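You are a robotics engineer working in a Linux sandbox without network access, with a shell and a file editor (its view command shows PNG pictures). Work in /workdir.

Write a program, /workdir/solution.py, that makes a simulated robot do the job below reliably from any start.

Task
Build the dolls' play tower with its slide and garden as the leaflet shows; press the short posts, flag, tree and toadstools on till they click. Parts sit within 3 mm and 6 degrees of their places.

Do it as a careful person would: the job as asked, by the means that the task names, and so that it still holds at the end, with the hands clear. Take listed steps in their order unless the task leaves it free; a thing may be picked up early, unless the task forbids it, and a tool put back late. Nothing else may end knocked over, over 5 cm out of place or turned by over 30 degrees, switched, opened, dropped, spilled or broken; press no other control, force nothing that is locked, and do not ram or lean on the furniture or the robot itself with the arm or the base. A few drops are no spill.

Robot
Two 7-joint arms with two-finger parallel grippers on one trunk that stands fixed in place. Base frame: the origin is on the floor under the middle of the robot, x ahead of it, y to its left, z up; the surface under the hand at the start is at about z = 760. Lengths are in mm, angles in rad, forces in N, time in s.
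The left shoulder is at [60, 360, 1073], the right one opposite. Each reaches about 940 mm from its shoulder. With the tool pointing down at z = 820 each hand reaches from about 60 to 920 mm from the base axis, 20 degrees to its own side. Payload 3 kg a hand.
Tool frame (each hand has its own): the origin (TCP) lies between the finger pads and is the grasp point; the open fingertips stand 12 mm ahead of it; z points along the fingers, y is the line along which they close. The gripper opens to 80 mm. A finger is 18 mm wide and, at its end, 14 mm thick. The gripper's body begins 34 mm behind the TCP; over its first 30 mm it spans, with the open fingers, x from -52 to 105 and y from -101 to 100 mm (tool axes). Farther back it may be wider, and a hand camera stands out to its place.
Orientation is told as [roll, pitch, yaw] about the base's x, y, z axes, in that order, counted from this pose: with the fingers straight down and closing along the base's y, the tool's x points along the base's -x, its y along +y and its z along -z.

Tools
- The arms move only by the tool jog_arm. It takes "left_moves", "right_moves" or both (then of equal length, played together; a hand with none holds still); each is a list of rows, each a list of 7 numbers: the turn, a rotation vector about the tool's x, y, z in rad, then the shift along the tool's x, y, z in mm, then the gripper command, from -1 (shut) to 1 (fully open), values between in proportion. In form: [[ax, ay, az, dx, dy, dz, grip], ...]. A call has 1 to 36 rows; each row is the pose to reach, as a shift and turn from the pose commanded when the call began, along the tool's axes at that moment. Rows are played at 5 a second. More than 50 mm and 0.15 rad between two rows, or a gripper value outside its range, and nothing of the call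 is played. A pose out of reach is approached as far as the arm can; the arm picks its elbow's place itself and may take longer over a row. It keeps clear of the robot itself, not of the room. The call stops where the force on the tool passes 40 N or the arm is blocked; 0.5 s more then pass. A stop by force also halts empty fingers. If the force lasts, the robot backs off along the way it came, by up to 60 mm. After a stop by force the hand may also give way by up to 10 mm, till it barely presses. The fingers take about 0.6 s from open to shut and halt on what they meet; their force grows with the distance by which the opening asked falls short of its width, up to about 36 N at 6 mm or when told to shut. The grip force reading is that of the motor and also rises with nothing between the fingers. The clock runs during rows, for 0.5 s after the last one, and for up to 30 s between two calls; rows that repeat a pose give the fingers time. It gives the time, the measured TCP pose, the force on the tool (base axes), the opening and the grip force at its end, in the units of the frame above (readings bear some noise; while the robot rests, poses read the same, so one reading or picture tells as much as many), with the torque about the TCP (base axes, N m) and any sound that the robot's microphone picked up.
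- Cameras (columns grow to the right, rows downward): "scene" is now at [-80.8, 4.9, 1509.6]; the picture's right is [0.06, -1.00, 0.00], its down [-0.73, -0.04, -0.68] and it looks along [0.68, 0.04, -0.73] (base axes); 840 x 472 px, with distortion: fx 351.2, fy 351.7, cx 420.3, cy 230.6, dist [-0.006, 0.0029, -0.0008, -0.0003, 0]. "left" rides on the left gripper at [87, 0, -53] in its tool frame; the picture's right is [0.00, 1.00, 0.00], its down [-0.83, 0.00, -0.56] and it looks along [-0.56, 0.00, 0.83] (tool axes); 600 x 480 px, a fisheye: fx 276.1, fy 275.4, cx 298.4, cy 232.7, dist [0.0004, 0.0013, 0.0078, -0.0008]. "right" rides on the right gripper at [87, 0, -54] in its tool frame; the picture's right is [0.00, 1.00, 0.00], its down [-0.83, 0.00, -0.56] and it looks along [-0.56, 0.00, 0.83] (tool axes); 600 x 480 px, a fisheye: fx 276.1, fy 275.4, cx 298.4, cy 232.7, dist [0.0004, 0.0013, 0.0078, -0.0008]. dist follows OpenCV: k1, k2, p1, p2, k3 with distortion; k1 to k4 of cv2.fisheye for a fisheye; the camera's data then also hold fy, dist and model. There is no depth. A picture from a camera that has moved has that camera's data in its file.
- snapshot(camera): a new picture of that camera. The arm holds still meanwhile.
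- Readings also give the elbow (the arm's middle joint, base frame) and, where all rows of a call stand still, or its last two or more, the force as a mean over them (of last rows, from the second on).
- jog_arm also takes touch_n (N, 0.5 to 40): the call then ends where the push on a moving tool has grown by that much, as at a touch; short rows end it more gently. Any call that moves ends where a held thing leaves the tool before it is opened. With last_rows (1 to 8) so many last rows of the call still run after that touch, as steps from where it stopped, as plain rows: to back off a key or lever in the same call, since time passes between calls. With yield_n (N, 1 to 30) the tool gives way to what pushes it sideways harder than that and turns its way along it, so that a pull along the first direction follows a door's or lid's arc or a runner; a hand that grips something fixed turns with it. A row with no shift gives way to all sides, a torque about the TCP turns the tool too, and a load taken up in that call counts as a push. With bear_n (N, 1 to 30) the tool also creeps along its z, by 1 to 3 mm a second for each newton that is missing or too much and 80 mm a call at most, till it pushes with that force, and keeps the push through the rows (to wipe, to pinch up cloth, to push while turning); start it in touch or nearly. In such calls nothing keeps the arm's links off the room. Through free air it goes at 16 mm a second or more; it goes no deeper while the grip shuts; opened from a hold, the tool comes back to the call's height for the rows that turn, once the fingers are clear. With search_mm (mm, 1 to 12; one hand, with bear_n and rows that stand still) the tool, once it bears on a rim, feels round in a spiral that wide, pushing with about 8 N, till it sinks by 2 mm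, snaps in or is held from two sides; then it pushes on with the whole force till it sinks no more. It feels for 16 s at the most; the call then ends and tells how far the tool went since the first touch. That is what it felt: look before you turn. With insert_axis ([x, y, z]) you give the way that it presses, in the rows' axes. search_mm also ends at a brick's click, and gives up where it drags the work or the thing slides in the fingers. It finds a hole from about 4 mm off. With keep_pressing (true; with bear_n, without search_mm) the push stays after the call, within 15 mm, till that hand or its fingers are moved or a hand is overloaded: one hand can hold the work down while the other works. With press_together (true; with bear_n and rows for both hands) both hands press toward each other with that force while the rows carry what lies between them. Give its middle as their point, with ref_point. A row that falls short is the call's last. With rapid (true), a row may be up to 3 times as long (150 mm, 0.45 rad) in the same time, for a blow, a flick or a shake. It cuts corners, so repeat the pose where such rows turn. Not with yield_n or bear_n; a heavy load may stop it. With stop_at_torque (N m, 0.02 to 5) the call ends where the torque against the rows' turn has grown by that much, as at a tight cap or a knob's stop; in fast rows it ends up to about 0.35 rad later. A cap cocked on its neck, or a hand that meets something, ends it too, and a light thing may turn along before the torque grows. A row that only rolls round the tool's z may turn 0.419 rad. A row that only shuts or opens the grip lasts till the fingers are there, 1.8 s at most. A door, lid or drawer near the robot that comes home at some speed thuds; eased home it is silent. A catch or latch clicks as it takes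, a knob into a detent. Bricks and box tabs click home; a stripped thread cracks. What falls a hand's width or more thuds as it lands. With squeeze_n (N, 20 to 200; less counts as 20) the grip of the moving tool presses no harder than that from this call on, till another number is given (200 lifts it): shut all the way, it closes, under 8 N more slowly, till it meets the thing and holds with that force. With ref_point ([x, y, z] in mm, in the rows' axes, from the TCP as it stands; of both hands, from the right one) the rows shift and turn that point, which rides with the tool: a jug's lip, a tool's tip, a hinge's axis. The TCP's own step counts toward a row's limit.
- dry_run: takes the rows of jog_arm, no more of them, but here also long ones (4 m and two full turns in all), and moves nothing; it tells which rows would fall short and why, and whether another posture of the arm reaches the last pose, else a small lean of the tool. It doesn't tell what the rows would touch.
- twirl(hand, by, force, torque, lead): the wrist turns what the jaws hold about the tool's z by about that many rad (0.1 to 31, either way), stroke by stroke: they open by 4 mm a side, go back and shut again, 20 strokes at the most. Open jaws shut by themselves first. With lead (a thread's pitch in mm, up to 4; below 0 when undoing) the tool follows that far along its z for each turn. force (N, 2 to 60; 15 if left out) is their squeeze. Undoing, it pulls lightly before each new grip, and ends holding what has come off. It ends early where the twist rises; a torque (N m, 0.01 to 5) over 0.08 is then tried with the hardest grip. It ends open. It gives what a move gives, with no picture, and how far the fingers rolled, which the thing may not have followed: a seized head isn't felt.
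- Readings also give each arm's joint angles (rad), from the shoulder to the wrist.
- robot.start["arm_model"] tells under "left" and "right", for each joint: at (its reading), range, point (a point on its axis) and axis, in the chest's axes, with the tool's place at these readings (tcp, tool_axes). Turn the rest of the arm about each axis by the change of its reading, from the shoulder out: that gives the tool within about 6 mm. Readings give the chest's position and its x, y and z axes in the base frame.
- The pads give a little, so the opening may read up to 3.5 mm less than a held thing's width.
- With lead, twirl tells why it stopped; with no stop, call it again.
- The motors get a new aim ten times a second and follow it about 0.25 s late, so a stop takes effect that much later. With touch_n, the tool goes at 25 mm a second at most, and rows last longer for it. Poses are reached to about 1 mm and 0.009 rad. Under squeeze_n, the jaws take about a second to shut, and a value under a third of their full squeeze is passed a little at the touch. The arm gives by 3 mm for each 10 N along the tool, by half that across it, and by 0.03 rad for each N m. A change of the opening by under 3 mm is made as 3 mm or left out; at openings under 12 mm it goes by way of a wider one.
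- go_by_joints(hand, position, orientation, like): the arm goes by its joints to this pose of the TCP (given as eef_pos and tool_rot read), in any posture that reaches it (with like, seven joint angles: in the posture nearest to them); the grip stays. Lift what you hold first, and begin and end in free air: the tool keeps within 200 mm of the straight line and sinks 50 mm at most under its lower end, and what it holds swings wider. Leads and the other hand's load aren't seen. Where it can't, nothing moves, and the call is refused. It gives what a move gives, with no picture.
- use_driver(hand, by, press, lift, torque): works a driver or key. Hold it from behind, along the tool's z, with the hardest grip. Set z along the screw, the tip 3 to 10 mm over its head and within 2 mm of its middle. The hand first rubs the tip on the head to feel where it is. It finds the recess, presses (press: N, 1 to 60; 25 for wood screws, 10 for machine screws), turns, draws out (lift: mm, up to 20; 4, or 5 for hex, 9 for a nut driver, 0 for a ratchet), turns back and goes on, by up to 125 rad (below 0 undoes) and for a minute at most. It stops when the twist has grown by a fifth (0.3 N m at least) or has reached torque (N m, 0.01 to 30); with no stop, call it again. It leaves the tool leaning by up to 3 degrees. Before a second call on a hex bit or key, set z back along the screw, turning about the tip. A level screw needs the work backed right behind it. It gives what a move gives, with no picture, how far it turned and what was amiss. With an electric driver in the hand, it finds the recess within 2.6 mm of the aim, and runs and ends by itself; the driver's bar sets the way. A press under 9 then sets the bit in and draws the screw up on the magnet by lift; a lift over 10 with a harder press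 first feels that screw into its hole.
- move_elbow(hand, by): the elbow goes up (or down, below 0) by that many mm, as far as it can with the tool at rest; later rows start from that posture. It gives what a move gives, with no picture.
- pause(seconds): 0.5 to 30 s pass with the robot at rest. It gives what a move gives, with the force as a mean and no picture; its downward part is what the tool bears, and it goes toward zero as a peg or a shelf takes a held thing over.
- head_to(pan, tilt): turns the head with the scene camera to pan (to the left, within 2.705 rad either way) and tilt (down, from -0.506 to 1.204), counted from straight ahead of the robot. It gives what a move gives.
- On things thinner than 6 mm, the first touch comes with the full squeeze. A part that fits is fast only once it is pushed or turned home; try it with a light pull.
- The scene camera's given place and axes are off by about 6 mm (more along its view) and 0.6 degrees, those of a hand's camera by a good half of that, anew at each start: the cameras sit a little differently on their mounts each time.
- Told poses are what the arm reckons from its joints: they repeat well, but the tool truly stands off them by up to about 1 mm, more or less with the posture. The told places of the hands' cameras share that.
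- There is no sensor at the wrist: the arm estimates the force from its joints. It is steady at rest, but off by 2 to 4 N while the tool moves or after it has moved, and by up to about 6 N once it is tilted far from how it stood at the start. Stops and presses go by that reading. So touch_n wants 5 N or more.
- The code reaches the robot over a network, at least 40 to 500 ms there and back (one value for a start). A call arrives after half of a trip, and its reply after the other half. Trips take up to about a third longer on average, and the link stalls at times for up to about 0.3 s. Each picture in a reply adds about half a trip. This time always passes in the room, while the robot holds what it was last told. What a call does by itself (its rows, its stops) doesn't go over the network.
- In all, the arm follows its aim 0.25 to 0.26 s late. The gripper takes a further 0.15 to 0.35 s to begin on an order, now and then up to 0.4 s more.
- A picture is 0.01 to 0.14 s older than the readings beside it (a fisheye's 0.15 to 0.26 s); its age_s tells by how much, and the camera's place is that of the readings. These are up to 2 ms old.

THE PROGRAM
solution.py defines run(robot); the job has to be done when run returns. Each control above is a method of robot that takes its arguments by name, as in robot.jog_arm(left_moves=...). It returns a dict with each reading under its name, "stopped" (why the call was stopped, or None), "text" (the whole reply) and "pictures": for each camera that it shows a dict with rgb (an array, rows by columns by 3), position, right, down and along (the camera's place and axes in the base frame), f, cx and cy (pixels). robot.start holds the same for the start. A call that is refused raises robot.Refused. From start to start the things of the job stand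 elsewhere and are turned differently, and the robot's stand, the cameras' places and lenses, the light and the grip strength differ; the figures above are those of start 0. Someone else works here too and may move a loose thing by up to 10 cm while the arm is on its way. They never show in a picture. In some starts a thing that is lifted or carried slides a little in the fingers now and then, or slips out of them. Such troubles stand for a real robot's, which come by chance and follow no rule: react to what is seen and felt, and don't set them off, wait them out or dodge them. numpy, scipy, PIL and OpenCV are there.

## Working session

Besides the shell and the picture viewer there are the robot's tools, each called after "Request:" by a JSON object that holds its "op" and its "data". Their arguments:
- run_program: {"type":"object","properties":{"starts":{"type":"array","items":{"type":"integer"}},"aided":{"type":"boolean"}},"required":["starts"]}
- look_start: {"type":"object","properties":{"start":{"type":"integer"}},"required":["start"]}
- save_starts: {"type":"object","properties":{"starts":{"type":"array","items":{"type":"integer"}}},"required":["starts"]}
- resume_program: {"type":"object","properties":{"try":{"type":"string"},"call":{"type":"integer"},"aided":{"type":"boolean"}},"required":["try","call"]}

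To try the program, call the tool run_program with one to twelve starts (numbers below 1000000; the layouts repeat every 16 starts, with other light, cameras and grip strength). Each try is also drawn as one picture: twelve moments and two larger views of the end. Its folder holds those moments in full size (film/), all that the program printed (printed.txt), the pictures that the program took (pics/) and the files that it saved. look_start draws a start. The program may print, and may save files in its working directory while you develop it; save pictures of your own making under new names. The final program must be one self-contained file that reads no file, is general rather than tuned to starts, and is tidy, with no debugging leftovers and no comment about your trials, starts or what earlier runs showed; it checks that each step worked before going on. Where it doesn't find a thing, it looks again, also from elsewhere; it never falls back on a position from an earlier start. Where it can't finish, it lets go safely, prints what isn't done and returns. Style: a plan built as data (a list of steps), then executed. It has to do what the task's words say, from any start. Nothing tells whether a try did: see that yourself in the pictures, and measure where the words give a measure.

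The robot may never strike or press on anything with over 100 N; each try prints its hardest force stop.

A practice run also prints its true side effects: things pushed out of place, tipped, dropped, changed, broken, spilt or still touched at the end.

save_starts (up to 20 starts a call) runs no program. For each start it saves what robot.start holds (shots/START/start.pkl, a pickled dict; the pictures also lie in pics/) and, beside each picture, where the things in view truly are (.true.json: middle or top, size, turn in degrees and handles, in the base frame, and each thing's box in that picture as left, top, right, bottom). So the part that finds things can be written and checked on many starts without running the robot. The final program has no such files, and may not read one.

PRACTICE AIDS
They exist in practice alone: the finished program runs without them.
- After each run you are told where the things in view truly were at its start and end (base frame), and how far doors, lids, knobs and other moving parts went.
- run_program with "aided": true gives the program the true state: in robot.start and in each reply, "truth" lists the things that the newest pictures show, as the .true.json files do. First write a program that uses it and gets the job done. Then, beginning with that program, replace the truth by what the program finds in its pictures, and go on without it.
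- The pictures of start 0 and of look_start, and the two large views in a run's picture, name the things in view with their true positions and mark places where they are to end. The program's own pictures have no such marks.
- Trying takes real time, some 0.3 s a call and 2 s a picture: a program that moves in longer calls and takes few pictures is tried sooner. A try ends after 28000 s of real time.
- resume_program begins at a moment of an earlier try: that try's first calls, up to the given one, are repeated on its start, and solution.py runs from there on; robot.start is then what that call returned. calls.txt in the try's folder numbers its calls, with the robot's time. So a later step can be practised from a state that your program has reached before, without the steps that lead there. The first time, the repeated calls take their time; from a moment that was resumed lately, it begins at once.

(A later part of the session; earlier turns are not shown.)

```bash
cd /workdir && ls && wc -l src/*.py && cat build.sh && cat src/a_geometry.py src/b_models.py
```

```text
__pycache__
build.sh
dev
old
pics
runs
shots
solution.py
src
start0
   218 src/a_geometry.py
   199 src/b_models.py
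   341 src/c_vision.py
   218 src/d_arm.py
   355 src/e_table.py
   283 src/f_planner.py
   197 src/g_survey.py
   369 src/h_hands.py
   184 src/i_builder.py
  2364 total
#!/bin/bash
# build.sh [extra dev files]  -> solution.py
cd /workdir; cat src/[a-z]_*.py "$@" > solution.py; python -m py_compile solution.py && wc -l solution.py
import math
from collections.abc import Callable
from contextlib import suppress
from copy import copy
from dataclasses import dataclass, field, replace
from functools import cache, cached_property
from itertools import compress, islice, product

import cv2
import numpy as np
from scipy import ndimage
from scipy.spatial import ConvexHull, cKDTree
from scipy.spatial.transform import Rotation

# ---------------------------------------------------------------------------
# Poses (4 x 4 matrices, mm)
# ---------------------------------------------------------------------------

UP = np.array([0.0, 0.0, 1.0])
DEG = math.pi / 180
FINGERS_DOWN = np.diag([-1.0, 1.0, -1.0, 1.0])


def shift(x=0.0, y=0.0, z=0.0):
    pose = np.eye(4)
    pose[:3, 3] = x, y, z
    return pose


def turn(x=0.0, y=0.0, z=0.0):
    """The pose that turns by a rotation vector."""
    pose = np.eye(4)
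    pose[:3, :3] = cv2.Rodrigues(np.array([x, y, z], float))[0]
    return pose


def turning(direction, onto):
    """The pose that turns one direction onto another by the shortest way."""
    return turn(*Rotation.align_vectors([onto], [direction])[0].as_rotvec())


def nudge(six):
    return shift(*six[:3]) @ turn(*six[3:])


def inverse(pose):
    back = np.eye(4)
    back[:3, :3] = pose[:3, :3].T
    back[:3, 3] = -pose[:3, :3].T @ pose[:3, 3]
    return back


def apply(pose, points):
    return np.asarray(points, float) @ pose[:3, :3].T + pose[:3, 3]


def rotation_vector(pose):
    return Rotation.from_matrix(pose[:3, :3]).as_rotvec()


def unit(vectors):
    return vectors / (np.linalg.norm(vectors, axis=-1, keepdims=True) + 1e-12)


def heading(pose):
    return math.atan2(pose[1, 0], pose[0, 0])


def lean(pose):
    """The angle between a pose's z axis and the vertical."""
    return math.acos(np.clip(pose[2, 2], -1, 1))


def wrap(angle, period=2 * math.pi):
    return (angle + period / 2) % period - period / 2


def distance(a, b):
    return float(np.linalg.norm(a[:3, 3] - b[:3, 3]))


def angle_between(a, b):
    return float(np.linalg.norm(rotation_vector(inverse(a) @ b)))


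def blend(a, b, share):
    """The pose that lies a share of the way from a to b."""
    pose = a @ turn(*rotation_vector(inverse(a) @ b) * share)
    pose[:3, 3] = a[:3, 3] + (b[:3, 3] - a[:3, 3]) * share
    return pose


# ---------------------------------------------------------------------------
# Shapes: unions of convex pieces
# ---------------------------------------------------------------------------

class Shape:
    """A solid that knows its outline from any eye point and what rays and points meet it."""

    def __init__(self, pieces, spacing=1.5):
        planes, self.first, samples = [], [], []
        for piece in pieces:
            hull = ConvexHull(piece)
            self.first.append(sum(map(len, planes)))
            planes.append(np.unique(hull.equations.round(6), axis=0))
            samples.append(self._edge_samples(hull, spacing))
        self.pieces = pieces
        self.planes = np.vstack(planes).astype(np.float32)
        self.corners = np.vstack(pieces)
        samples = np.vstack(samples)
        samples = samples[self.gap(samples[:, :3]) > -0.05]
        self.points, self.tangents, self.side_a, self.side_b = np.hsplit(samples, 4)
        self.low, self.high = self.corners.min(0), self.corners.max(0)
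        self.middle = (self.low + self.high) / 2
        self.radius = np.linalg.norm(self.corners - self.middle, axis=1).max()

    @staticmethod
    def _edge_samples(hull, spacing):
        face, corner = np.nonzero(hull.neighbors > np.arange(len(hull.simplices))[:, None])
        side_a = hull.equations[face, :3]
        side_b = hull.equations[hull.neighbors[face, corner], :3]
        start = hull.points[hull.simplices[face, (corner + 1) % 3]]
        run = hull.points[hull.simplices[face, (corner + 2) % 3]] - start
        count = np.ceil(np.linalg.norm(run, axis=1) / spacing).astype(int)
        count[(side_a * side_b).sum(1) > 1 - 1e-7] = 0
        edge = np.repeat(np.arange(len(count)), count)
        rank = np.arange(len(edge)) - (np.cumsum(count) - count)[edge] + 0.5
        step = run[edge] / count[edge, None]
        return np.hstack([start[edge] + step * rank[:, None], step, side_a[edge], side_b[edge]])

    @cached_property
    def surface(self):
        """Points all over the surface, about 3 mm apart."""
        points, random = [self.corners, self.points], np.random.default_rng(0)
        for piece in self.pieces:
            faces = piece[ConvexHull(piece).simplices]
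            areas = np.linalg.norm(np.cross(faces[:, 1] - faces[:, 0], faces[:, 2] - faces[:, 0]), axis=1) / 2
            faces = np.repeat(faces, (areas / 5).astype(int), axis=0)
            points.append((random.dirichlet((1, 1, 1), len(faces))[..., None] * faces).sum(1))
        points = np.vstack(points)
        points = points[np.unique((points / 3).round(), axis=0, return_index=True)[1]]
        return points[self.gap(points) > -0.05]

    def gap(self, points):
        """About how far the points are from the solid; below 0 inside."""
        heights = points.astype(np.float32) @ self.planes[:, :3].T + self.planes[:, 3]
        return np.maximum.reduceat(heights, self.first, axis=1).min(1)

    def entry(self, eye, rays):
        """How far from the eye each ray enters the solid; infinite where it misses."""
        slope = rays.astype(np.float32) @ self.planes[:, :3].T
        slope[slope == 0] = 1e-9
        reach = -(self.planes[:, :3] @ eye.astype(np.float32) + self.planes[:, 3]) / slope
        enter = np.maximum.reduceat(np.where(slope < 0, reach, 0), self.first, axis=1)
        leave = np.minimum.reduceat(np.where(slope > 0, reach, np.inf), self.first, axis=1)
        return np.where(enter < leave, enter, np.inf).min(1)

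    def outline(self, eye, most=500):
        """Points on the outline, their tangents, and the directions out of it."""
        sight = self.points - eye
        on_rim = np.flatnonzero(((sight * self.side_a).sum(1) > 0) != ((sight * self.side_b).sum(1) > 0))
        on_rim = on_rim[::len(on_rim) // (3 * most) + 1]
        rays = unit(sight[on_rim])
        outward = unit(np.cross(rays, self.tangents[on_rim]))
        outward *= np.sign((outward * (self.side_a + self.side_b)[on_rim]).sum(1))[:, None]
        free = np.isinf(self.entry(eye, rays + 0.001 * outward))
        free[free] = np.isinf(self.entry(eye, (rays + 0.008 * outward)[free]))
        return self.points[on_rim][free], self.tangents[on_rim][free], outward[free]


def ring(radius, z, x=0.0, y=0.0, sides=24):
    angles = (np.arange(sides) + 0.5) * 2 * math.pi / sides
    return np.column_stack([x + radius * np.cos(angles), y + radius * np.sin(angles), np.full(sides, z)])


def turned(profile, x=0.0, y=0.0, sides=24):
    """A convex piece that is round about z, from (radius, z) pairs."""
    return np.vstack([ring(radius, z, x, y, sides) for radius, z in profile])


def box(xs, ys, zs):
    return np.array([[x, y, z] for x in xs for y in ys for z in zs], float)


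def slab(corners, zs):
    """A convex outline in x, y, drawn out along z."""
    return np.array([[x, y, z] for x, y in corners for z in zs], float)


def panel(corners, ys):
    """A convex outline in x, z, drawn out along y."""
    return np.array([[x, y, z] for x, z in corners for y in ys], float)


def rounded(half_x, half_y, radius):
    """The outline of a rectangle with round corners."""
    arc = np.linspace(0, math.pi / 2, 6)
    return [(sx * (half_x - radius + radius * math.cos(a)), sy * (half_y - radius + radius * math.sin(a)))
            for sx in (-1, 1) for sy in (-1, 1) for a in arc]


def rod(radius, low, high, x=0.0, y=0.0):
    return turned([(radius, low), (radius, high)], x, y)


def both_sides(corners, inner, outer):
    return [panel(corners, (inner, outer)), panel(corners, (-inner, -outer))]


def strip(upper, lower):
    """The four-cornered pieces of the band between two lines of points."""
    return [[upper[k], upper[k + 1], lower[k + 1], lower[k]] for k in range(len(upper) - 1)]


def fourfold(pieces):
    return [apply(turn(z=k * math.pi / 2), piece) for k in range(4) for piece in pieces]


# ---------------------------------------------------------------------------
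# The kit (z = 0 at each part's foot)
# ---------------------------------------------------------------------------

@dataclass
class Pinch:
    """A way for the pads to hold a part."""
    point: tuple              # the middle between the pads
    width: float
    yaws: tuple = (0,)        # degrees about the part's z; at 0 the fingers close along its y
    backs: tuple = (2,)       # how far the TCP may stand back from the point, best first
    cost: float = 0.0
    cant: float = 0.0         # by how many degrees a thin wall swings into line with pads that meet it askew
    tilts: tuple = (0, 180)   # the least and the most degrees by which the hand may lean from the part's z
    corner: float = 0.0       # how far the point lies toward the pads' lower corner, with the part on its side


@dataclass(eq=False)
class Kind:
    """A sort of thing: its shape, its colour and how it can be held."""
    name: str
    colour: str
    pieces: list              # what shows in that colour
    folds: int                # how many turns about z leave it alike; 0 if it is round
    pinches: list = field(default_factory=list)
    body: list = None         # the pieces of the solid, where they differ from those that show
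    marks: list = field(default_factory=list)     # (pieces, colour) of patches on it
    raised: float = 0.0       # how far above the tray's floor its holder keeps it
    head: tuple = None        # the height at which the fingertips can press it home, and their opening

    def __post_init__(self):
        spacing = 3 if np.ptp(np.vstack(self.pieces)) > 150 else 1.5
        self.looks = [(Shape(pieces, spacing), colour) for pieces, colour in [(self.pieces, self.colour)] + self.marks]
        self.solid = Shape(self.body or self.pieces, 3)
        count = self.folds or 24
        self.turns = [turn(z=2 * math.pi * k / count) for k in range(count)]
        foot = self.solid.corners[self.solid.corners[:, 2] < 0.5]
        self.feet = self.solid.corners - self.solid.surface.mean(0)
        self.stands = np.ptp(foot[:, :2], axis=0).min() > 12

    @cached_property
    def attitudes(self):
        """All the ways in which it can be turned, some 18 degrees apart."""
        rolls = np.arange(0, 2 * math.pi / self.folds, math.pi / 10) if self.folds else [0]
        return [turn(z=toward) @ turn(y=tilt) @ turn(z=roll) for tilt in np.linspace(0, math.pi, 11)
                for toward in np.linspace(0, 2 * math.pi, max(round(20 * math.sin(tilt)), 1), endpoint=False) for roll in rolls]

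    def grounded(self, pose):
        """The pose, turned as it is, with the middle over the origin and the lowest point at z = 0."""
        x, y, _ = apply(pose, self.solid.middle)
        return shift(-x, -y, -apply(pose, self.solid.corners)[:, 2].min()) @ pose

    def toppled(self, pose):
        """The pose in which it comes to rest when it is let go on a level floor, turned as given."""
        down = start = -pose[2, :3]
        for step in np.geomspace(0.06, 0.003, 400):
            foot = self.feet[np.argmax(self.feet @ down)]
            down = unit(down - step * unit(foot - (foot @ down) * down))
        return self.grounded(pose @ turning(down, start))


TOWER = shift(-38, 22)
CORNERS = [(-40, -40), (-40, 40), (40, -40), (40, 40)]
POST_SOCKETS = [(TOWER[0, 3] + x, TOWER[1, 3] + y) for x, y in CORNERS]
TREE_SOCKET = (92, -52)
TOADSTOOL_PINS = [(-84, -60), (-24, -60)]
STONES = [(14, -66), (33, -54), (52, -42)]
TRAY_FLOOR, PLATE_TOP, HOLDER_DEPTH = 4.0, 8.0, 11.0
FALLEN = (40, 140)            # the tilts of the pinches that are meant for a part on its side

TRAY = Kind("tray", "sand", [box((-182, 182), (-90, 90), (0, 13))], 2)
TRAY_RIM = Shape([box((-182, 182), (side * 86, side * 90), (12, 13)) for side in (-1, 1)]
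                 + [box((side * 178, side * 182), (-90, 90), (12, 13)) for side in (-1, 1)], 3)

LAWN = np.vstack([slab(rounded(130, 85, 14), (0, 7)), slab(rounded(129, 84, 13), (8,))])
PLATE = Kind(
    "plate", "lawn", [LAWN], 1,
    body=([LAWN] + [rod(9.5, 8, 20, *at) for at in POST_SOCKETS + [TREE_SOCKET]] + [rod(3.8, 8, 17.5, *at) for at in TOADSTOOL_PINS]
          + [apply(TOWER, wall) for wall in fourfold([box((23, 25.5), (-25.5, 25.5), (8, 13))])]),
    marks=[([apply(shift(*at) @ turn(z=0.5), rod(1, 8.07, 8.1) * [8, 6, 1]) for at in STONES], "sand")])
PLATE_HOLES = Shape([rod(5.3, 19.2, 19.23, *at) for at in POST_SOCKETS + [TREE_SOCKET]])

SANDPIT = Kind(
    "sandpit", "blue", [box((-22, 22), (-22, 22), (0, 18))], 4,
    [Pinch((x, 0, 13), 44, backs=(7, 9, 10.5), cost=abs(x) / 8) for x in (0, -8, 8)])

SHORT_POST = Kind(
    "short post", "purple",
    [turned([(3.7, 0), (4.9, 1.3), (4.9, 11.3)]), rod(8.4, 11.3, 38.3), rod(8.1, 38.3, 56.4), turned([(5, 56.4), (5, 77.7), (3.2, 79.5)])],
    0, [Pinch((0, 0, 50), 15.6, backs=(4, 8, 10.5)), Pinch((0, 0, 67), 10, backs=(8, 10.5), cost=1, tilts=FALLEN),
        Pinch((0, 0, 25), 16.4, backs=(8, 10.5), cost=2, tilts=FALLEN)], raised=1, head=(79.5, 0))

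TALL_POST = Kind(
    "tall post", "magenta", [rod(8.4, 0, 17), rod(7.8, 17, 81.5), turned([(5, 81.5), (5, 87.4), (3.4, 89.1)])],
    0, [Pinch((0, 0, 62), 15, backs=(3, 10.5)), Pinch((0, 0, 70), 15, backs=(3,), cost=0.3)]
    + [Pinch((0, 0, z), 15.5, backs=(8, 10.5), cost=1, tilts=FALLEN) for z in (72, 45, 25)])

DECK = Kind(
    "deck", "yellow",
    fourfold([slab([(max(x, 46.5), y) for x, y in rounded(52, 52, 6) if x > 0], (0, 8.5)), box((16, 39.5), (-35, 35), (0, 8.5)),
              box((39.5, 46.5), (15.5, 34.2), (0, 8.5)), box((39.5, 46.5), (-34.2, -15.5), (0, 8.5))]),
    4, [Pinch((0, 34, 4), 36, yaws=(0, 180), backs=(7, 9.5))], raised=8)

RAILING = Kind(
    "railing", "bright",
    [box((-13.5, 13.5), (-3, 3), (0, 8)), box((-28, 28), (-3, 3), (8, 15)), box((-28, 28), (-3, 3), (29.5, 35))]
    + [panel([(x - 4.5, 15), (x + 4.5, 15), (x + 4.5, 38.5), (x + 2.2, 42.5), (x - 2.2, 42.5), (x - 4.5, 38.5)], (-3, 3))
       for x in (-23.5, -7.9, 7.9, 23.5)],
    2, [Pinch((x, 0, 33), 6, backs=(3, 8, 11), cost=abs(x) / 20, cant=8) for x in (0, -21, 21)]
    + [Pinch((0, 0, 30), 56, yaws=(90,), backs=(4, 10.5), cost=8),
       Pinch((0, 0, 31), 56, yaws=(90,), backs=(12.3,), cost=8, tilts=(45, 75), corner=6.5)], raised=1)

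ROOF = Kind(
    "roof", "teal",
    [np.vstack([box((-56.3, 56.3), (-56.3, 56.3), (9, 12.5)), box((-10.5, 10.5), (-10.5, 10.5), (38,))]), rod(10.7, 38, 50.5),
     turned([(3.8, 50.5), (3.8, 58.5), (2.9, 59.5)])] + [rod(10.2, 0, 9, *at) for at in CORNERS],
    4, [Pinch((0, 0, 45), 20, yaws=range(0, 90, 15), backs=(7.5, 10))])

TRUNK = Kind(
    "trunk", "brown",
    [turned([(3.7, 0), (5, 1.3), (5, 11.2)]), turned([(9.5, 11.2), (7.5, 17.5)]), turned([(7.5, 17.5), (7, 51)]),
     turned([(7, 51), (7.6, 57)]), turned([(3.9, 57), (3.9, 64.7), (3, 65.7)])],
    0, [Pinch((0, 0, 42), 15, backs=(3, 10.5))] + [Pinch((0, 0, z), 14.5, backs=(8, 10.5), cost=1, tilts=FALLEN) for z in (48, 28)],
    raised=1, head=(65.7, 0))

CROWN = Kind(
    "crown", "leaf", [turned([(12, 10), (20, 13.8), (22.6, 17), (23.1, 30.8), (19.5, 36.9), (10.2, 46.4)]), rod(8.4, 0, 10)],
    0, [Pinch((0, 0, 24), 45.5, backs=(3, 7, 9))], head=(46.2, 0))

CAP = turned([(15, 14.3), (15, 21), (11, 25), (7.1, 27.9)])
TOADSTOOL = Kind(
    "toadstool", "red", [CAP], 0, [Pinch((0, 0, 18), 29.5, backs=(3, 7, 9))], body=[CAP, rod(9, 0, 14.3)], head=(27.9, 0))

FLAG = Kind(
    "flag", "red", [turned([(7.6, 0), (7.6, 13.7), (2, 16)]), rod(1.8, 16, 40.2), panel([(0, 26), (22, 32.5), (0, 39.5)], (-0.7, 0.7))],
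    1, [Pinch((0, 0, 9), 15.4, yaws=(0, 180), backs=(6, 8, 10.5))]
    + [Pinch((0, 0, 9), 15.4, yaws=(by, -by, 180 + by, 180 - by), backs=(6, 8), cost=by / 40) for by in (15, 30)]
    + [Pinch((0, 0, 7), 15.2, yaws=(*range(45, 136, 15), *range(225, 316, 15)), backs=(9, 11.5), cost=1, tilts=FALLEN)],
    head=(16, 7))

LADDER = Kind(
    "ladder", "teal",
    both_sides([(-23.6, 0), (11, 0), (11, 78.5), (1, 78.5), (-23.6, 8)], 21.3, 24)
    + [box((x, x + 11), (-22, 22), (z - 1.25, z + 1.25)) for x, z in ((-18.6, 16.4), (-12.7, 32.9), (-7, 49.4))]
    + [box((8.5, 27.3), (-24, 24), (65.8, 68.2)), box((20.4, 25), (-14, 14), (58.5, 65.8))],
    1, [Pinch((-2, 0, 58), 48, yaws=(0, 180), backs=(3, 8)), Pinch((-5, 0, 48), 48, yaws=(0, 180), backs=(3, 8), cost=0.5)]
    + [Pinch((-1, y, 42), 24, yaws=(90, 270), backs=(2, 6), cost=3, tilts=FALLEN) for y in (-22.6, 22.6)])
LADDER_TAB = 22.7

SLIDE_WALL = [(-46.6, 78.7), (-35, 74.5), (-24, 66.7), (-8, 51.7), (0, 43.9), (10, 34.8), (20, 27.3), (30, 21.5), (45, 16.5), (63, 13.5)]
SLIDE_BED = [(-46.6, 65.3), (-35, 61.1), (-24, 53.7), (-8, 39.1), (0, 31), (10, 21.7), (20, 13.7), (30, 8), (45, 2.5), (63, 0)]
SLIDE = Kind(
    "slide", "pink",
    [piece for part in strip(SLIDE_WALL, SLIDE_BED) for piece in both_sides(part, 22.5, 25)]
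    + [panel(part, (-22.5, 22.5)) for part in strip([(x, z + 2.8) for x, z in SLIDE_BED], SLIDE_BED)]
    + both_sides([(-46.6, 0), (-24, 0), (-33, 34), (-46.6, 34)], 22.5, 25)
    + both_sides([(-46.6, 34), (-33, 34), (-30, 58), (-46.6, 66)], 22.5, 25)
    + [box((-63.8, -46.6), (-25, 25), (65.6, 68)), box((-61.8, -57), (-14, 14), (58, 65.6))],
    1, [Pinch((-28, 0, 63), 50, yaws=(0, 180), backs=(2, 6))]
    + [Pinch((-34, y, 69), 2.5, yaws=(0, 180), backs=(9, 11), cost=3, cant=13) for y in (-23.75, 23.75)]
    + [Pinch((-39, y, 30), 15, yaws=(90, 270), backs=(4, 7), cost=3, tilts=FALLEN) for y in (-23.75, 23.75)])
SLIDE_TAB = -59.4

KIT = [(ROOF, 1), (DECK, 1), (SLIDE, 1), (LADDER, 1), (CROWN, 1), (SANDPIT, 1), (SHORT_POST, 4), (TALL_POST, 4),
       (TOADSTOOL, 2), (TRUNK, 1), (FLAG, 1), (RAILING, 2)]


# ---------------------------------------------------------------------------
# The plan: the leaflet's steps in their order
# ---------------------------------------------------------------------------

@dataclass(eq=False)
class Step:
    """One part goes to its seat, straight down."""
    name: str
    kind: Kind
    seat: np.ndarray          # in the plate's frame
    travel: float             # from where it first overlaps what takes it down to the seat
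    host: Kind = None         # the parts that take it, if not the plate
    clicks: bool = False


SLOT = 43.0
PLAN = [
    Step("sandpit", SANDPIT, TOWER @ shift(z=8), 5),
    *[Step(f"short post {k + 1}", SHORT_POST, shift(*at, 8.6), 11.5, clicks=True) for k, at in enumerate(POST_SOCKETS)],
    Step("deck", DECK, TOWER @ shift(z=65.2), 22.9, SHORT_POST),
    Step("ladder", LADDER, TOWER @ shift(-SLOT - LADDER_TAB, 0, 8.2), 7.5, DECK),
    Step("slide", SLIDE, TOWER @ shift(SLOT - SLIDE_TAB, 0, 8.2), 8, DECK),
    *[Step(f"railing {k + 1}", RAILING, TOWER @ shift(0, y, 66), 8, DECK) for k, y in enumerate((-SLOT, SLOT))],
    *[Step(f"tall post {k + 1}", TALL_POST, shift(*at, 73.6), 14.3, SHORT_POST) for k, at in enumerate(POST_SOCKETS)],
    Step("roof", ROOF, TOWER @ shift(z=154.6), 8, TALL_POST),
    Step("trunk", TRUNK, shift(*TREE_SOCKET, 8.7), 11.5, clicks=True),
    Step("flag", FLAG, TOWER @ shift(z=205.5), 8.5, ROOF, clicks=True),
    *[Step(f"toadstool {k + 1}", TOADSTOOL, shift(*at, 8), 9.5, clicks=True) for k, at in enumerate(TOADSTOOL_PINS)],
    Step("crown", CROWN, shift(*TREE_SOCKET, 65.7), 9, TRUNK, clicks=True),
]
```

```bash
cd /workdir && cat src/d_arm.py src/f_planner.py
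```

```text
# ---------------------------------------------------------------------------
# The arms
# ---------------------------------------------------------------------------

FULL_OPENING = 80.0
WRIST_BACK, WRIST_OFFSET = 207.0, 88.0
UPPER_ARM, FOREARM = 326.6, 392.8
SHORTEST_STRETCH, LONGEST_STRETCH = 220.0, 708.0
SPIN_RANGE = (-201 * DEG, 112 * DEG)
GIVE = 0.55                   # mm for each newton
GUARD = 9.0                   # the force at which a move near things ends
TOUCHED, OVERLOADED, LEFT_THE_TOOL = "changed by as much as was asked", "passed its limit", "left the tool"


@cache
def hand_boxes(opening):
    """The hand as (lowest corner, highest corner) of boxes in the tool's frame, each mirrored in y; pads first."""
    inner = opening / 2
    return np.array([
        [(-9, inner, -7), (9, inner + 14, 12)],
        [(-10, inner + 1, -15), (10, inner + 19, -7)],
        [(-11, inner + 3, -34), (11, inner + 26, -15)],
        [(-22, -103, -75), (22, 103, -34)],
        [(-32, -103, -112), (32, 103, -75)],
        [(-53, -17, -85), (-20, 17, -44)],
        [(75, -15, -88), (112, 15, -46)],
        [(20, -15, -105), (100, 15, -80)],
        [(-46, -90, -160), (46, 90, -112)],
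        [(-48, -48, -270), (48, 48, -160)],
    ], np.float32)


# The dark pads as they show with the fingers wide open.
OPEN_PADS = [Shape([box((-9.3, 9.9), (side * 40.55, side * 49.1), (-5.5, 8.5))]) for side in (1, -1)]


def hand_in_view(opening):
    """The fingers and the palm, which hide a part of each picture."""
    pieces = [box(*corners.T) for corners in hand_boxes(opening)[:4]]
    return Shape(pieces + [piece * [1, -1, 1] for piece in pieces[:3]], 200)


class Trouble(Exception):
    """A move or a check that did not work."""


class Changed(Trouble):
    """Something is no longer where it was."""


class Arm:
    """One arm with its gripper and camera: what it can reach, and the calls that move it."""

    def __init__(self, robot, name):
        self.robot, self.name = robot, name
        self.side = 1 if name == "left" else -1
        self.shoulder = np.add(robot.start["chest position"], robot.start["arm_model"][name]["point"][1])
        self.clicks = 0
        self._read(robot.start)
        self.opening = FULL_OPENING
        self.camera = inverse(self.pose) @ told_pose(robot.start["pictures"][name])
        self.mount = np.eye(4)
        self.white_balance = white_balance(robot.start["pictures"][name])
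        self.failures = []        # the tool's poses at which something did not work

    def _read(self, reply):
        self.reply = reply
        self.pose = shift(*reply[f"{self.name}_eef_pos"])
        self.pose[:3, :3] = Rotation.from_euler("xyz", reply[f"{self.name}_tool_rot"]).as_matrix() @ FINGERS_DOWN[:3, :3]
        self.width = reply[f"{self.name}_width"]
        self.force = np.array(reply[f"{self.name}_ft_force"], float)
        self.clicks += any(sound in str(reply.get("heard")) for sound in ("snap", "click"))
        if reply.get("heard"):
            trace("heard", reply["heard"])

    def _inward(self, position, axis):
        """The direction across the tool's axis in which the wrist joins the forearm."""
        toward = self.shoulder - position + WRIST_BACK * axis
        return unit(toward - axis * (toward @ axis))

    def wrist(self, pose):
        position, axis = pose[:3, 3], pose[:3, 2]
        return position - WRIST_BACK * axis + WRIST_OFFSET * self._inward(position, axis)

    def stretch(self, pose):
        return float(np.linalg.norm(self.wrist(pose) - self.shoulder))

    def spin(self, pose):
        """About the angle of the last joint, counted alike for both arms."""
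        inward = self._inward(pose[:3, 3], pose[:3, 2])
        middle = sum(SPIN_RANGE) / 2
        return wrap(self.side * math.atan2(inward @ pose[:3, 1], inward @ pose[:3, 0]) - middle) + middle

    def posed(self, position, axis, spin):
        """The tool's pose with this position, direction and angle of the last joint."""
        inward = self._inward(position, axis)
        pose = shift(*position)
        pose[:3, :3] = np.column_stack([inward, np.cross(axis, inward), axis])
        return pose @ turn(z=-self.side * spin)

    def reaches(self, pose):
        return SHORTEST_STRETCH < self.stretch(pose) < LONGEST_STRETCH and SPIN_RANGE[0] < self.spin(pose) < SPIN_RANGE[1]

    def drawn_in(self, pose):
        """The pose, moved level toward the shoulder or away from it as far as is needed to reach it."""
        offset = self.wrist(pose) - self.shoulder
        least, most = (math.sqrt(max(span ** 2 - offset[2] ** 2, 0)) for span in (SHORTEST_STRETCH + 100, LONGEST_STRETCH - 2))
        return shift(*unit(offset[:2]) * np.clip(np.linalg.norm(offset[:2]), least, most) - offset[:2]) @ pose

    def forearm(self, pose):
        """Points along the forearm, from the wrist on, with the elbow up."""
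        wrist = self.wrist(pose)
        span = np.linalg.norm(self.shoulder - wrist)
        along = (self.shoulder - wrist) / span
        cosine = min((FOREARM ** 2 + span ** 2 - UPPER_ARM ** 2) / (2 * FOREARM * span), 1)
        direction = cosine * along + 0.5 * math.sqrt(1 - cosine ** 2) * unit(UP - along * along[2])
        return wrist + np.outer([0, 70, 140, 210], direction)

    def between(self, start, goal, share):
        """The pose a share of the way from start to goal that keeps the last joint in its range."""
        spins = self.spin(start), self.spin(goal)
        if angle_between(start, goal) < 0.3 and abs(spins[1] - spins[0]) < math.pi:
            return blend(start, goal, share)
        position, axis, spin = (a + (b - a) * share for a, b in ((start[:3, 3], goal[:3, 3]), (start[:3, 2], goal[:3, 2]), spins))
        return self.posed(position, unit(axis), spin)

    def through(self, waypoints, step, angle=0.14):
        """Poses through the waypoints, with the first of them, no farther apart than step and angle."""
        poses = waypoints[:1]
        for start, goal in zip(waypoints, waypoints[1:]):
            count, leg = math.ceil(max(distance(start, goal) / step, 1)), None
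            while not leg or max(map(angle_between, leg, leg[1:])) > angle:
                leg = [self.between(start, goal, share) for share in np.linspace(0, 1, count + 1)]
                count += 1 + count // 8
            if distance(start, goal) > 0.01 or angle_between(start, goal) > 1e-4:
                poses += leg[1:]
        return poses

    def outlook(self, target, distance_off, spin, tilt):
        """The tool's pose from which the camera looks at the target, as nearly as the arm reaches."""
        toward = target - self.shoulder
        pose = turn(z=math.atan2(toward[1], toward[0]) + self.side * spin) @ turn(y=tilt) @ FINGERS_DOWN
        pose[:3, 3] = target - apply(pose @ self.camera, UP * distance_off)
        return self.drawn_in(pose)

    def _rows(self, poses):
        steps = [inverse(self.pose) @ pose for pose in poses]
        return [[*map(float, rotation_vector(step)), *map(float, step[:3, 3]), self.opening / 40 - 1] for step in steps]

    def play(self, poses, **options):
        """Plays the poses as rows. Gives the reason if the arm stopped on the way."""
        for first in range(0, len(poses), 36):
            self._read(self.robot.jog_arm(**{f"{self.name}_moves": self._rows(poses[first:first + 36])}, **options))
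            if self.reply["stopped"]:
                return self.reply["stopped"]
        return None

    def path(self, waypoints, step):
        """Rows through the waypoints, easing round each."""
        poses = []
        for start, goal in zip([self.pose] + waypoints, waypoints):
            leg = self.through([start, goal], step)[1:]
            poses += leg + leg[-1:]
        return poses + waypoints[-1:]

    def expect(self, goal):
        if distance(self.pose, goal) > 10 or angle_between(self.pose, goal) > 0.07:
            trace("short", distance(self.pose, goal), angle_between(self.pose, goal), self.reply["text"][-300:])
            raise Trouble("the arm fell short")

    def move(self, waypoints, step):
        stopped = self.play(self.path(waypoints, step))
        if stopped:
            raise Trouble(stopped)
        self.expect(waypoints[-1])

    def touch(self, poses, force):
        """Plays the poses till the force has grown by so much. Tells whether it has."""
        stopped = self.play(poses, touch_n=force)
        if stopped and TOUCHED not in stopped and OVERLOADED not in stopped:
            raise Trouble(stopped)
        return bool(stopped)

    def ease(self, waypoints, step=20.0):
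        """Moves near things, and gives up if something resists twice in the same place."""
        poses, touched = self.path(waypoints, step), []
        while self.touch(poses, GUARD) and distance(self.pose, waypoints[-1]) > 2:
            trace("touched", round(distance(waypoints[-1], self.pose), 1), self.force)
            if len(touched) > 2 or any(distance(place, self.pose) < 2 for place in touched):
                raise Trouble("the hand met something")
            touched.append(self.pose)
            poses = poses[min(range(len(poses)), key=lambda k: distance(poses[k], self.pose)):]
        self.expect(waypoints[-1])

    def push(self, way, force):
        """Goes slowly along a vector till the force has grown by so much. Tells whether it has."""
        return self.touch(self.path([shift(*way) @ self.pose], 1.0), force)

    def press(self, force):
        """Presses down from a touch, a little toward the shoulder, since the arm gives way outward under load."""
        inward = unit((self.shoulder - self.pose[:3, 3]) * [1, 1, 0])
        missing = max(force - max(self.force[2], 0), 5)
        start, way = self.pose, (0.15 * inward - UP) * (GIVE * missing + 3)
        if not self.push(way, missing):
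            # Rows count from the pose that was asked, which now lies beyond the one that the hand has.
            self.play([shift(*(self.pose - start)[:3, 3] - way) @ self.pose])

    def grip(self, opening):
        self.opening = float(np.clip(opening, 0, FULL_OPENING))
        self.play([self.pose] * 2)

    def look(self):
        view = View(self.robot.snapshot(camera=self.name)["pictures"][self.name], self)
        self.pose = view.tool = view.told @ inverse(self.camera)
        view.hand = hand_in_view(self.width)
        return view


# ---------------------------------------------------------------------------
# Choosing grips and ways
# ---------------------------------------------------------------------------

# The least gap that each of the hand's boxes keeps from other things.
BOX_GAPS = np.array([1.5, 2, 2, 3, 4, 4, 5, 5, 6, 8], np.float32)
# By how much those gaps may be cut where there is no other way.
SQUEEZE = 1.3
FOREARM_RADIUS = 70.0
GREATEST_LEAN = 74 * DEG
TILTS = [0] + [sign * tilt for tilt in [*range(8, 57, 8), *range(60, 73, 4), 80, 90, *range(100, 175, 8)] for sign in (1, -1)] + [180]
# How far back along its fingers the hand stops to look before it takes a part and after it has let go.
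STAND_OFF = shift(z=-45)
# How far a part rises plumb once it is free of what held it.
LIFT = 14.0
# By how much a part may lean more or less than planned when it is let go.
TOPPLE_MARGIN = 7 * DEG


def box_gaps(boxes, points):
    """The distance from each box, mirrored in y, to the nearest of the points."""
    points = points[(points[:, 2] < 45) & (np.abs(points[:, :2]) < 145).all(1)]
    x, y, z = points[:, 0], np.abs(points[:, 1]), points[:, 2]
    squares = sum(np.maximum(np.maximum(boxes[:, 0, k, None] - along, along - boxes[:, 1, k, None]), 0) ** 2
                  for k, along in enumerate((x, y, z)))
    return np.sqrt(squares.min(1, initial=900))


def in_frame(pose, points):
    return (points - pose[:3, 3].astype(np.float32)) @ pose[:3, :3].astype(np.float32)


@cache
def swept_boxes(opening):
    """The hand's boxes with all the room that they pass through on the way in along the fingers."""
    boxes = hand_boxes(opening).copy()
    boxes[:, 0, 2] = -400
    return boxes


@cache
def hand_corners(opening):
    corners = np.array([box(*corners.T) for corners in hand_boxes(opening)])
    return np.concatenate([corners, corners * [1, -1, 1]], axis=1)


@dataclass(eq=False)
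class Grip:
    pinch: Pinch
    frame: np.ndarray         # at the pinch, with y from pad to pad, in the part's frame
    tool: np.ndarray          # in the part's frame
    opening: float
    cost: float


@cache
def grips(kind):
    """The ways in which the hand fits round a kind of part, simplest first."""
    found = []
    for pinch in kind.pinches:
        for yaw in pinch.yaws:
            for tilt in [tilt for tilt in TILTS if pinch.tilts[0] <= abs(tilt) <= pinch.tilts[1]]:
                for rank, back in enumerate(pinch.backs):
                    frame = shift(*pinch.point) @ turn(z=yaw * DEG)
                    tool = frame @ turn(y=tilt * DEG) @ FINGERS_DOWN @ shift(-pinch.corner * np.sign(tilt), 0, -back)
                    cost = pinch.cost + 0.6 * rank + min((tilt / 25) ** 2, 2 + abs(tilt) / 20)
                    grip = Grip(pinch, frame, tool, max(pinch.width + 11, 15.0), cost)
                    points = in_frame(tool, kind.solid.surface.astype(np.float32))
                    if (box_gaps(swept_boxes(grip.opening), points).min() > 1
                            and box_gaps(hand_boxes(pinch.width + 1)[1:], points).min() > 0.5):
                        found.append(grip)
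    return sorted(found, key=lambda grip: grip.cost)


def presses(kind):
    """The ways in which the fingertips can stand just over a kind of part to press on it."""
    height, opening = kind.head
    pinch = Pinch((0, 0, height), opening)
    frames = [shift(z=height + 5) @ turn(z=yaw) for yaw in (0, math.pi)]
    return [Grip(pinch, frame, frame @ turn(y=tilt * DEG) @ FINGERS_DOWN @ shift(z=-12), opening, (tilt / 8) ** 2)
            for frame in frames for tilt in TILTS[:7]]


@dataclass
class Reach:
    """One hand's way to hold a part where it lies, or where it is to lie."""
    arm: Arm
    grip: Grip
    part: np.ndarray
    tool: np.ndarray
    cost: float


@dataclass
class Move:
    """A part's way from where it lies to its seat, or to where it is set aside."""
    part: Thing
    take: Reach
    put: Reach
    cost: float
    travel: float             # how deep the part goes into what takes it
    step: Step = None


class Planner:
    """Judges poses and ways of the hands among the things on the table, leaving out those that are handled."""

    def __init__(self, table, *handled, ahead=()):
        self.table = table
        self.points = table.obstacles(handled, ahead)
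        self.crops, self.known = {}, {}

    def near(self, pose):
        """The obstacles and the clutter that a hand at about this pose could touch."""
        cell = tuple((pose[:3, 3] / 20).round())
        if cell not in self.crops:
            middle = np.array(cell) * 20
            self.crops[cell] = [points[(np.linalg.norm(points[:, :2] - middle[:2], axis=1) < 300) & (points[:, 2] > middle[2] - 90)]
                                for points in (self.points, self.table.clutter)]
        return self.crops[cell]

    def room(self, arm, pose, opening, swept=False):
        """By how much the hand and forearm stay clear of the kit and the surface, and of the clutter."""
        boxes = swept_boxes(opening) if swept else hand_boxes(opening)
        corners = apply(pose, hand_corners(opening))
        above = (corners[..., 2] - self.table.floor(corners)).min(1) - BOX_GAPS
        if above.min() < -SQUEEZE:
            return float(above.min()), 0.0
        forearm = arm.forearm(pose).astype(np.float32)
        rooms = []
        for points in self.near(pose):
            high = points[points[:, 2] > forearm[:, 2].min() - FOREARM_RADIUS - 25]
            to_forearm = np.linalg.norm(high[:, None] - forearm, axis=2).min(initial=forearm[:, 2].min() - self.table.height - 30)
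            rooms.append(min((box_gaps(boxes, in_frame(pose, points)) - BOX_GAPS).min(), to_forearm - FOREARM_RADIUS))
        return float(min(rooms[0], above[2:].min(), above[:2].min() if above[:2].min() < 0 else math.inf)), float(rooms[1])

    def overhang(self, pose, opening):
        """How far the hand stands out low over the part of the table where other things are."""
        corners = apply(pose, hand_corners(opening)).reshape(-1, 3)
        lowness = np.clip((self.table.height + 270 - corners[:, 2]) / 120, 0, 1)
        return float(max((self.table.beyond_work(corners) * lowness).max(), 0))

    def strain(self, arm, pose, opening, lift, bound):
        """How awkward a pose is from which the hand rises straight by lift; infinite if that is over bound."""
        raised = shift(z=lift) @ pose
        if not all(map(arm.reaches, (pose, raised, pose @ STAND_OFF))):
            return math.inf
        spin = arm.spin(pose)
        cost = ((max(abs(arm.stretch(raised) - 490) - 160, 0) / 40) ** 2 + 0.05 * abs(spin)
                + 3 * max(1 - min(spin - SPIN_RANGE[0], SPIN_RANGE[1] - spin) / 0.4, 0) ** 2
                + (max(self.overhang(pose, opening) - 20, 0) / 45) ** 2 + (max(-pose[2, 0] - 0.55, 0) / 0.07) ** 2
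                + sum(3.0 for bad in arm.failures if distance(pose, bad) < 15 and angle_between(pose, bad) < 0.2))
        for at in (pose, raised):
            if cost >= bound:
                return math.inf
            room, to_clutter = self.room(arm, at, opening, swept=True)
            if room < -SQUEEZE:
                return math.inf
            cost += 0.5 * (max(7 - room, 0) / 4) ** 2 + 12 * max(-room, 0) + (max(12 - to_clutter, 0) / 4) ** 2
        return cost if cost < bound else math.inf

    def reach(self, arm, grip, kind, pose, lift, bound=math.inf, taking=False):
        """The least awkward way to hold a part at a pose with this grip, or None."""
        key = arm, grip, pose.tobytes(), lift
        best, tried = self.known.get(key, (None, 0.0))
        if not best and tried < bound:
            tried, cant = bound, grip.pinch.cant * DEG * taking
            if not kind.folds and lean(pose) > 0.1:
                pose = pose @ turn(z=math.atan2(pose[2, 1], pose[2, 0]))
            for askew in (0, cant, -cant) if cant else (0,):
                for alike in [alike for alike in kind.turns if (pose @ alike @ grip.tool)[2, 2] < -math.cos(GREATEST_LEAN)]:
                    tool, extra = pose @ alike @ grip.tool @ turn(x=askew), 3.0 * (askew != 0)
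                    cost = extra + self.strain(arm, tool, grip.opening, lift, (best.cost if best else bound) - extra)
                    if cost < math.inf:
                        best = Reach(arm, grip, pose @ alike, tool, cost)
            self.known[key] = best, tried
        return best if best and best.cost < bound else None

    def transfer(self, arms, part, target, travel, bound):
        """The best move under a bound of cost that brings a part to a pose in one grip, or None."""
        best, lift = None, self.table.depth(part) + LIFT
        for grip in grips(part.kind):
            for arm in arms:
                take = self.reach(arm, grip, part.kind, part.pose, lift, bound - grip.cost, taking=True)
                put = take and self.reach(arm, grip, part.kind, target, travel + LIFT, bound - grip.cost - take.cost)
                if put:
                    best = Move(part, take, put, grip.cost + take.cost + put.cost, travel)
                    bound = best.cost
        return best

    def lay_outs(self, arms, part):
        """Yields moves that lay a part on the bare table, first those after which it rests most nearly upright."""
        kind, options = part.kind, {}
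        for grip in grips(kind):
            for arm in arms:
                take = self.reach(arm, grip, kind, part.pose, self.table.depth(part) + LIFT, taking=True)
                for tilt in np.arange(-32, 66, 4) * DEG if take else []:
                    attitude = turn(y=-tilt) @ FINGERS_DOWN @ inverse(grip.tool)
                    options.setdefault(tuple(attitude[2, :3].round(2)), []).append((take, attitude))
        ranked = []
        for alike in options.values():
            leans = [lean(kind.toppled(turn(y=off) @ alike[0][1])) for off in (-TOPPLE_MARGIN, TOPPLE_MARGIN)]
            fall = abs(lean(alike[0][1]) - max(leans))
            ranked += [(take.cost + take.grip.cost + 12 * max(leans) + 6 * fall, take, attitude) for take, attitude in alike]
        for merit, take, attitude in sorted(ranked, key=lambda option: option[0]):
            arm, grip, moves = take.arm, take.grip, []
            for cost, spot in self.table.free_spots(part)[:4]:
                for yaw in np.arange(8) * math.pi / 4:
                    pose = shift(*spot) @ turn(z=yaw) @ kind.grounded(attitude)
                    strain = self.strain(arm, pose @ grip.tool, grip.opening, LIFT, 12)
                    if strain < math.inf:
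                        moves.append(Move(part, take, Reach(arm, grip, pose, pose @ grip.tool, strain), merit + cost + strain, 0.0))
            yield from sorted(moves, key=lambda move: move.cost)[:4]

    def grab(self, arms, part):
        """A way to get any portion of a part between the pads, so that it is drawn into line as they shut, or None."""
        points = apply(part.pose, part.kind.solid.surface).astype(np.float32)
        low, high, centre = points.min(0), points.max(0), points.mean(0)
        step, options = max(part.kind.solid.radius / 5, 7), []
        for yaw, tilt in product(np.arange(0, 360, 15) * DEG, np.array([-26, 0, 18, 32, 44]) * DEG):
            attitude = turn(z=yaw) @ turn(y=-tilt) @ FINGERS_DOWN
            height = max(low[2] + 2, high[2] - 36) - apply(attitude, hand_corners(0)[0])[:, 2].min()
            for x, y in product(*(np.arange(low[k] - 28, high[k] + 29, step) for k in (0, 1))):
                tool = shift(x, y, height) @ attitude
                local = in_frame(tool, points)
                across = local[(np.abs(local[:, 0]) < 9) & (np.abs(local[:, 2] - 2.5) < 9.5)]
                for opening in (30.0, 55.0, FULL_OPENING):
                    between = across[np.abs(across[:, 1]) < opening / 2]
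                    if len(between) > 15 and np.ptp(between[:, 0]) > 10 and box_gaps(swept_boxes(opening), local).min() > 2.5:
                        middle = between.mean(0)
                        cost = (np.ptp(between[:, 1]) / 8 + abs(middle[0]) / 2 + abs(middle[1]) / 6 + max(middle[2] - 4, 0) / 2
                                + np.linalg.norm(apply(tool, middle) - centre) / 15)
                        options.append((cost, tool, opening))
                        break
        best, bound = None, 40.0
        for (cost, tool, opening), arm in product(sorted(options, key=lambda option: option[0]), arms):
            strain = self.strain(arm, tool, opening, LIFT, bound - cost) if cost < bound else math.inf
            if strain < math.inf:
                held = inverse(part.pose) @ tool
                best, bound = Reach(arm, Grip(None, held, held, opening, cost), part.pose, tool, strain), cost + strain
        return best

    @cached_property
    def tree(self):
        return cKDTree(np.vstack([self.points, self.table.clutter]))

    def least_room(self, arm, poses, opening, load):
        """The least room along the poses for the hand and for its load, given as points in the tool's frame."""
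        least = math.inf
        for pose in poses:
            least = min(least, *self.room(arm, pose, opening))
            if load is not None:
                points = apply(pose, load)
                least = min(least, self.tree.query(points, distance_upper_bound=30)[0].min() - 2,
                            (points[:, 2] - self.table.floor(points)).min())
        return least

    def way_up(self, arm, pose, height, opening, load=None):
        """Waypoints from a pose up to a height, plumb or back along the fingers."""
        rise = max(height - pose[2, 3], 0)
        ways = []
        for direction in (UP, -pose[:3, 2])[::1 if load is not None else -1]:
            poses = [shift(*direction * part / direction[2]) @ pose for part in np.linspace(0, rise, int(rise / 12) + 2)]
            way = [within for within in poses if arm.reaches(within)][-1:] + [arm.drawn_in(poses[-1])]
            room = self.least_room(arm, arm.through([pose] + way, 12)[1:], opening, load)
            ways.append((room, way))
            if room > 3:
                break
        return max(ways, key=lambda pair: pair[0])[1]

    def route(self, arm, goal, opening, load=None):
        """Waypoints up from where the hand is, across and down to the goal."""
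        lowest = max(arm.pose[2, 3], goal[2, 3])
        for height in np.arange(lowest, max(lowest + 1, self.table.height + 480), 20):
            up, down = (self.way_up(arm, end, height, opening, load) for end in (arm.pose, goal))
            across = arm.through([up[-1], down[-1]], 25)
            overhangs = [self.overhang(pose, opening) for pose in across]
            if (max(overhangs) < max(overhangs[0], overhangs[-1], 25) + 10 and all(map(arm.reaches, across[1:]))
                    and all(self.least_room(arm, [pose], opening, load) > 16 for pose in across)):
                return up + down[::-1] + [goal]
        raise Trouble("there is no free way for the hand")
```

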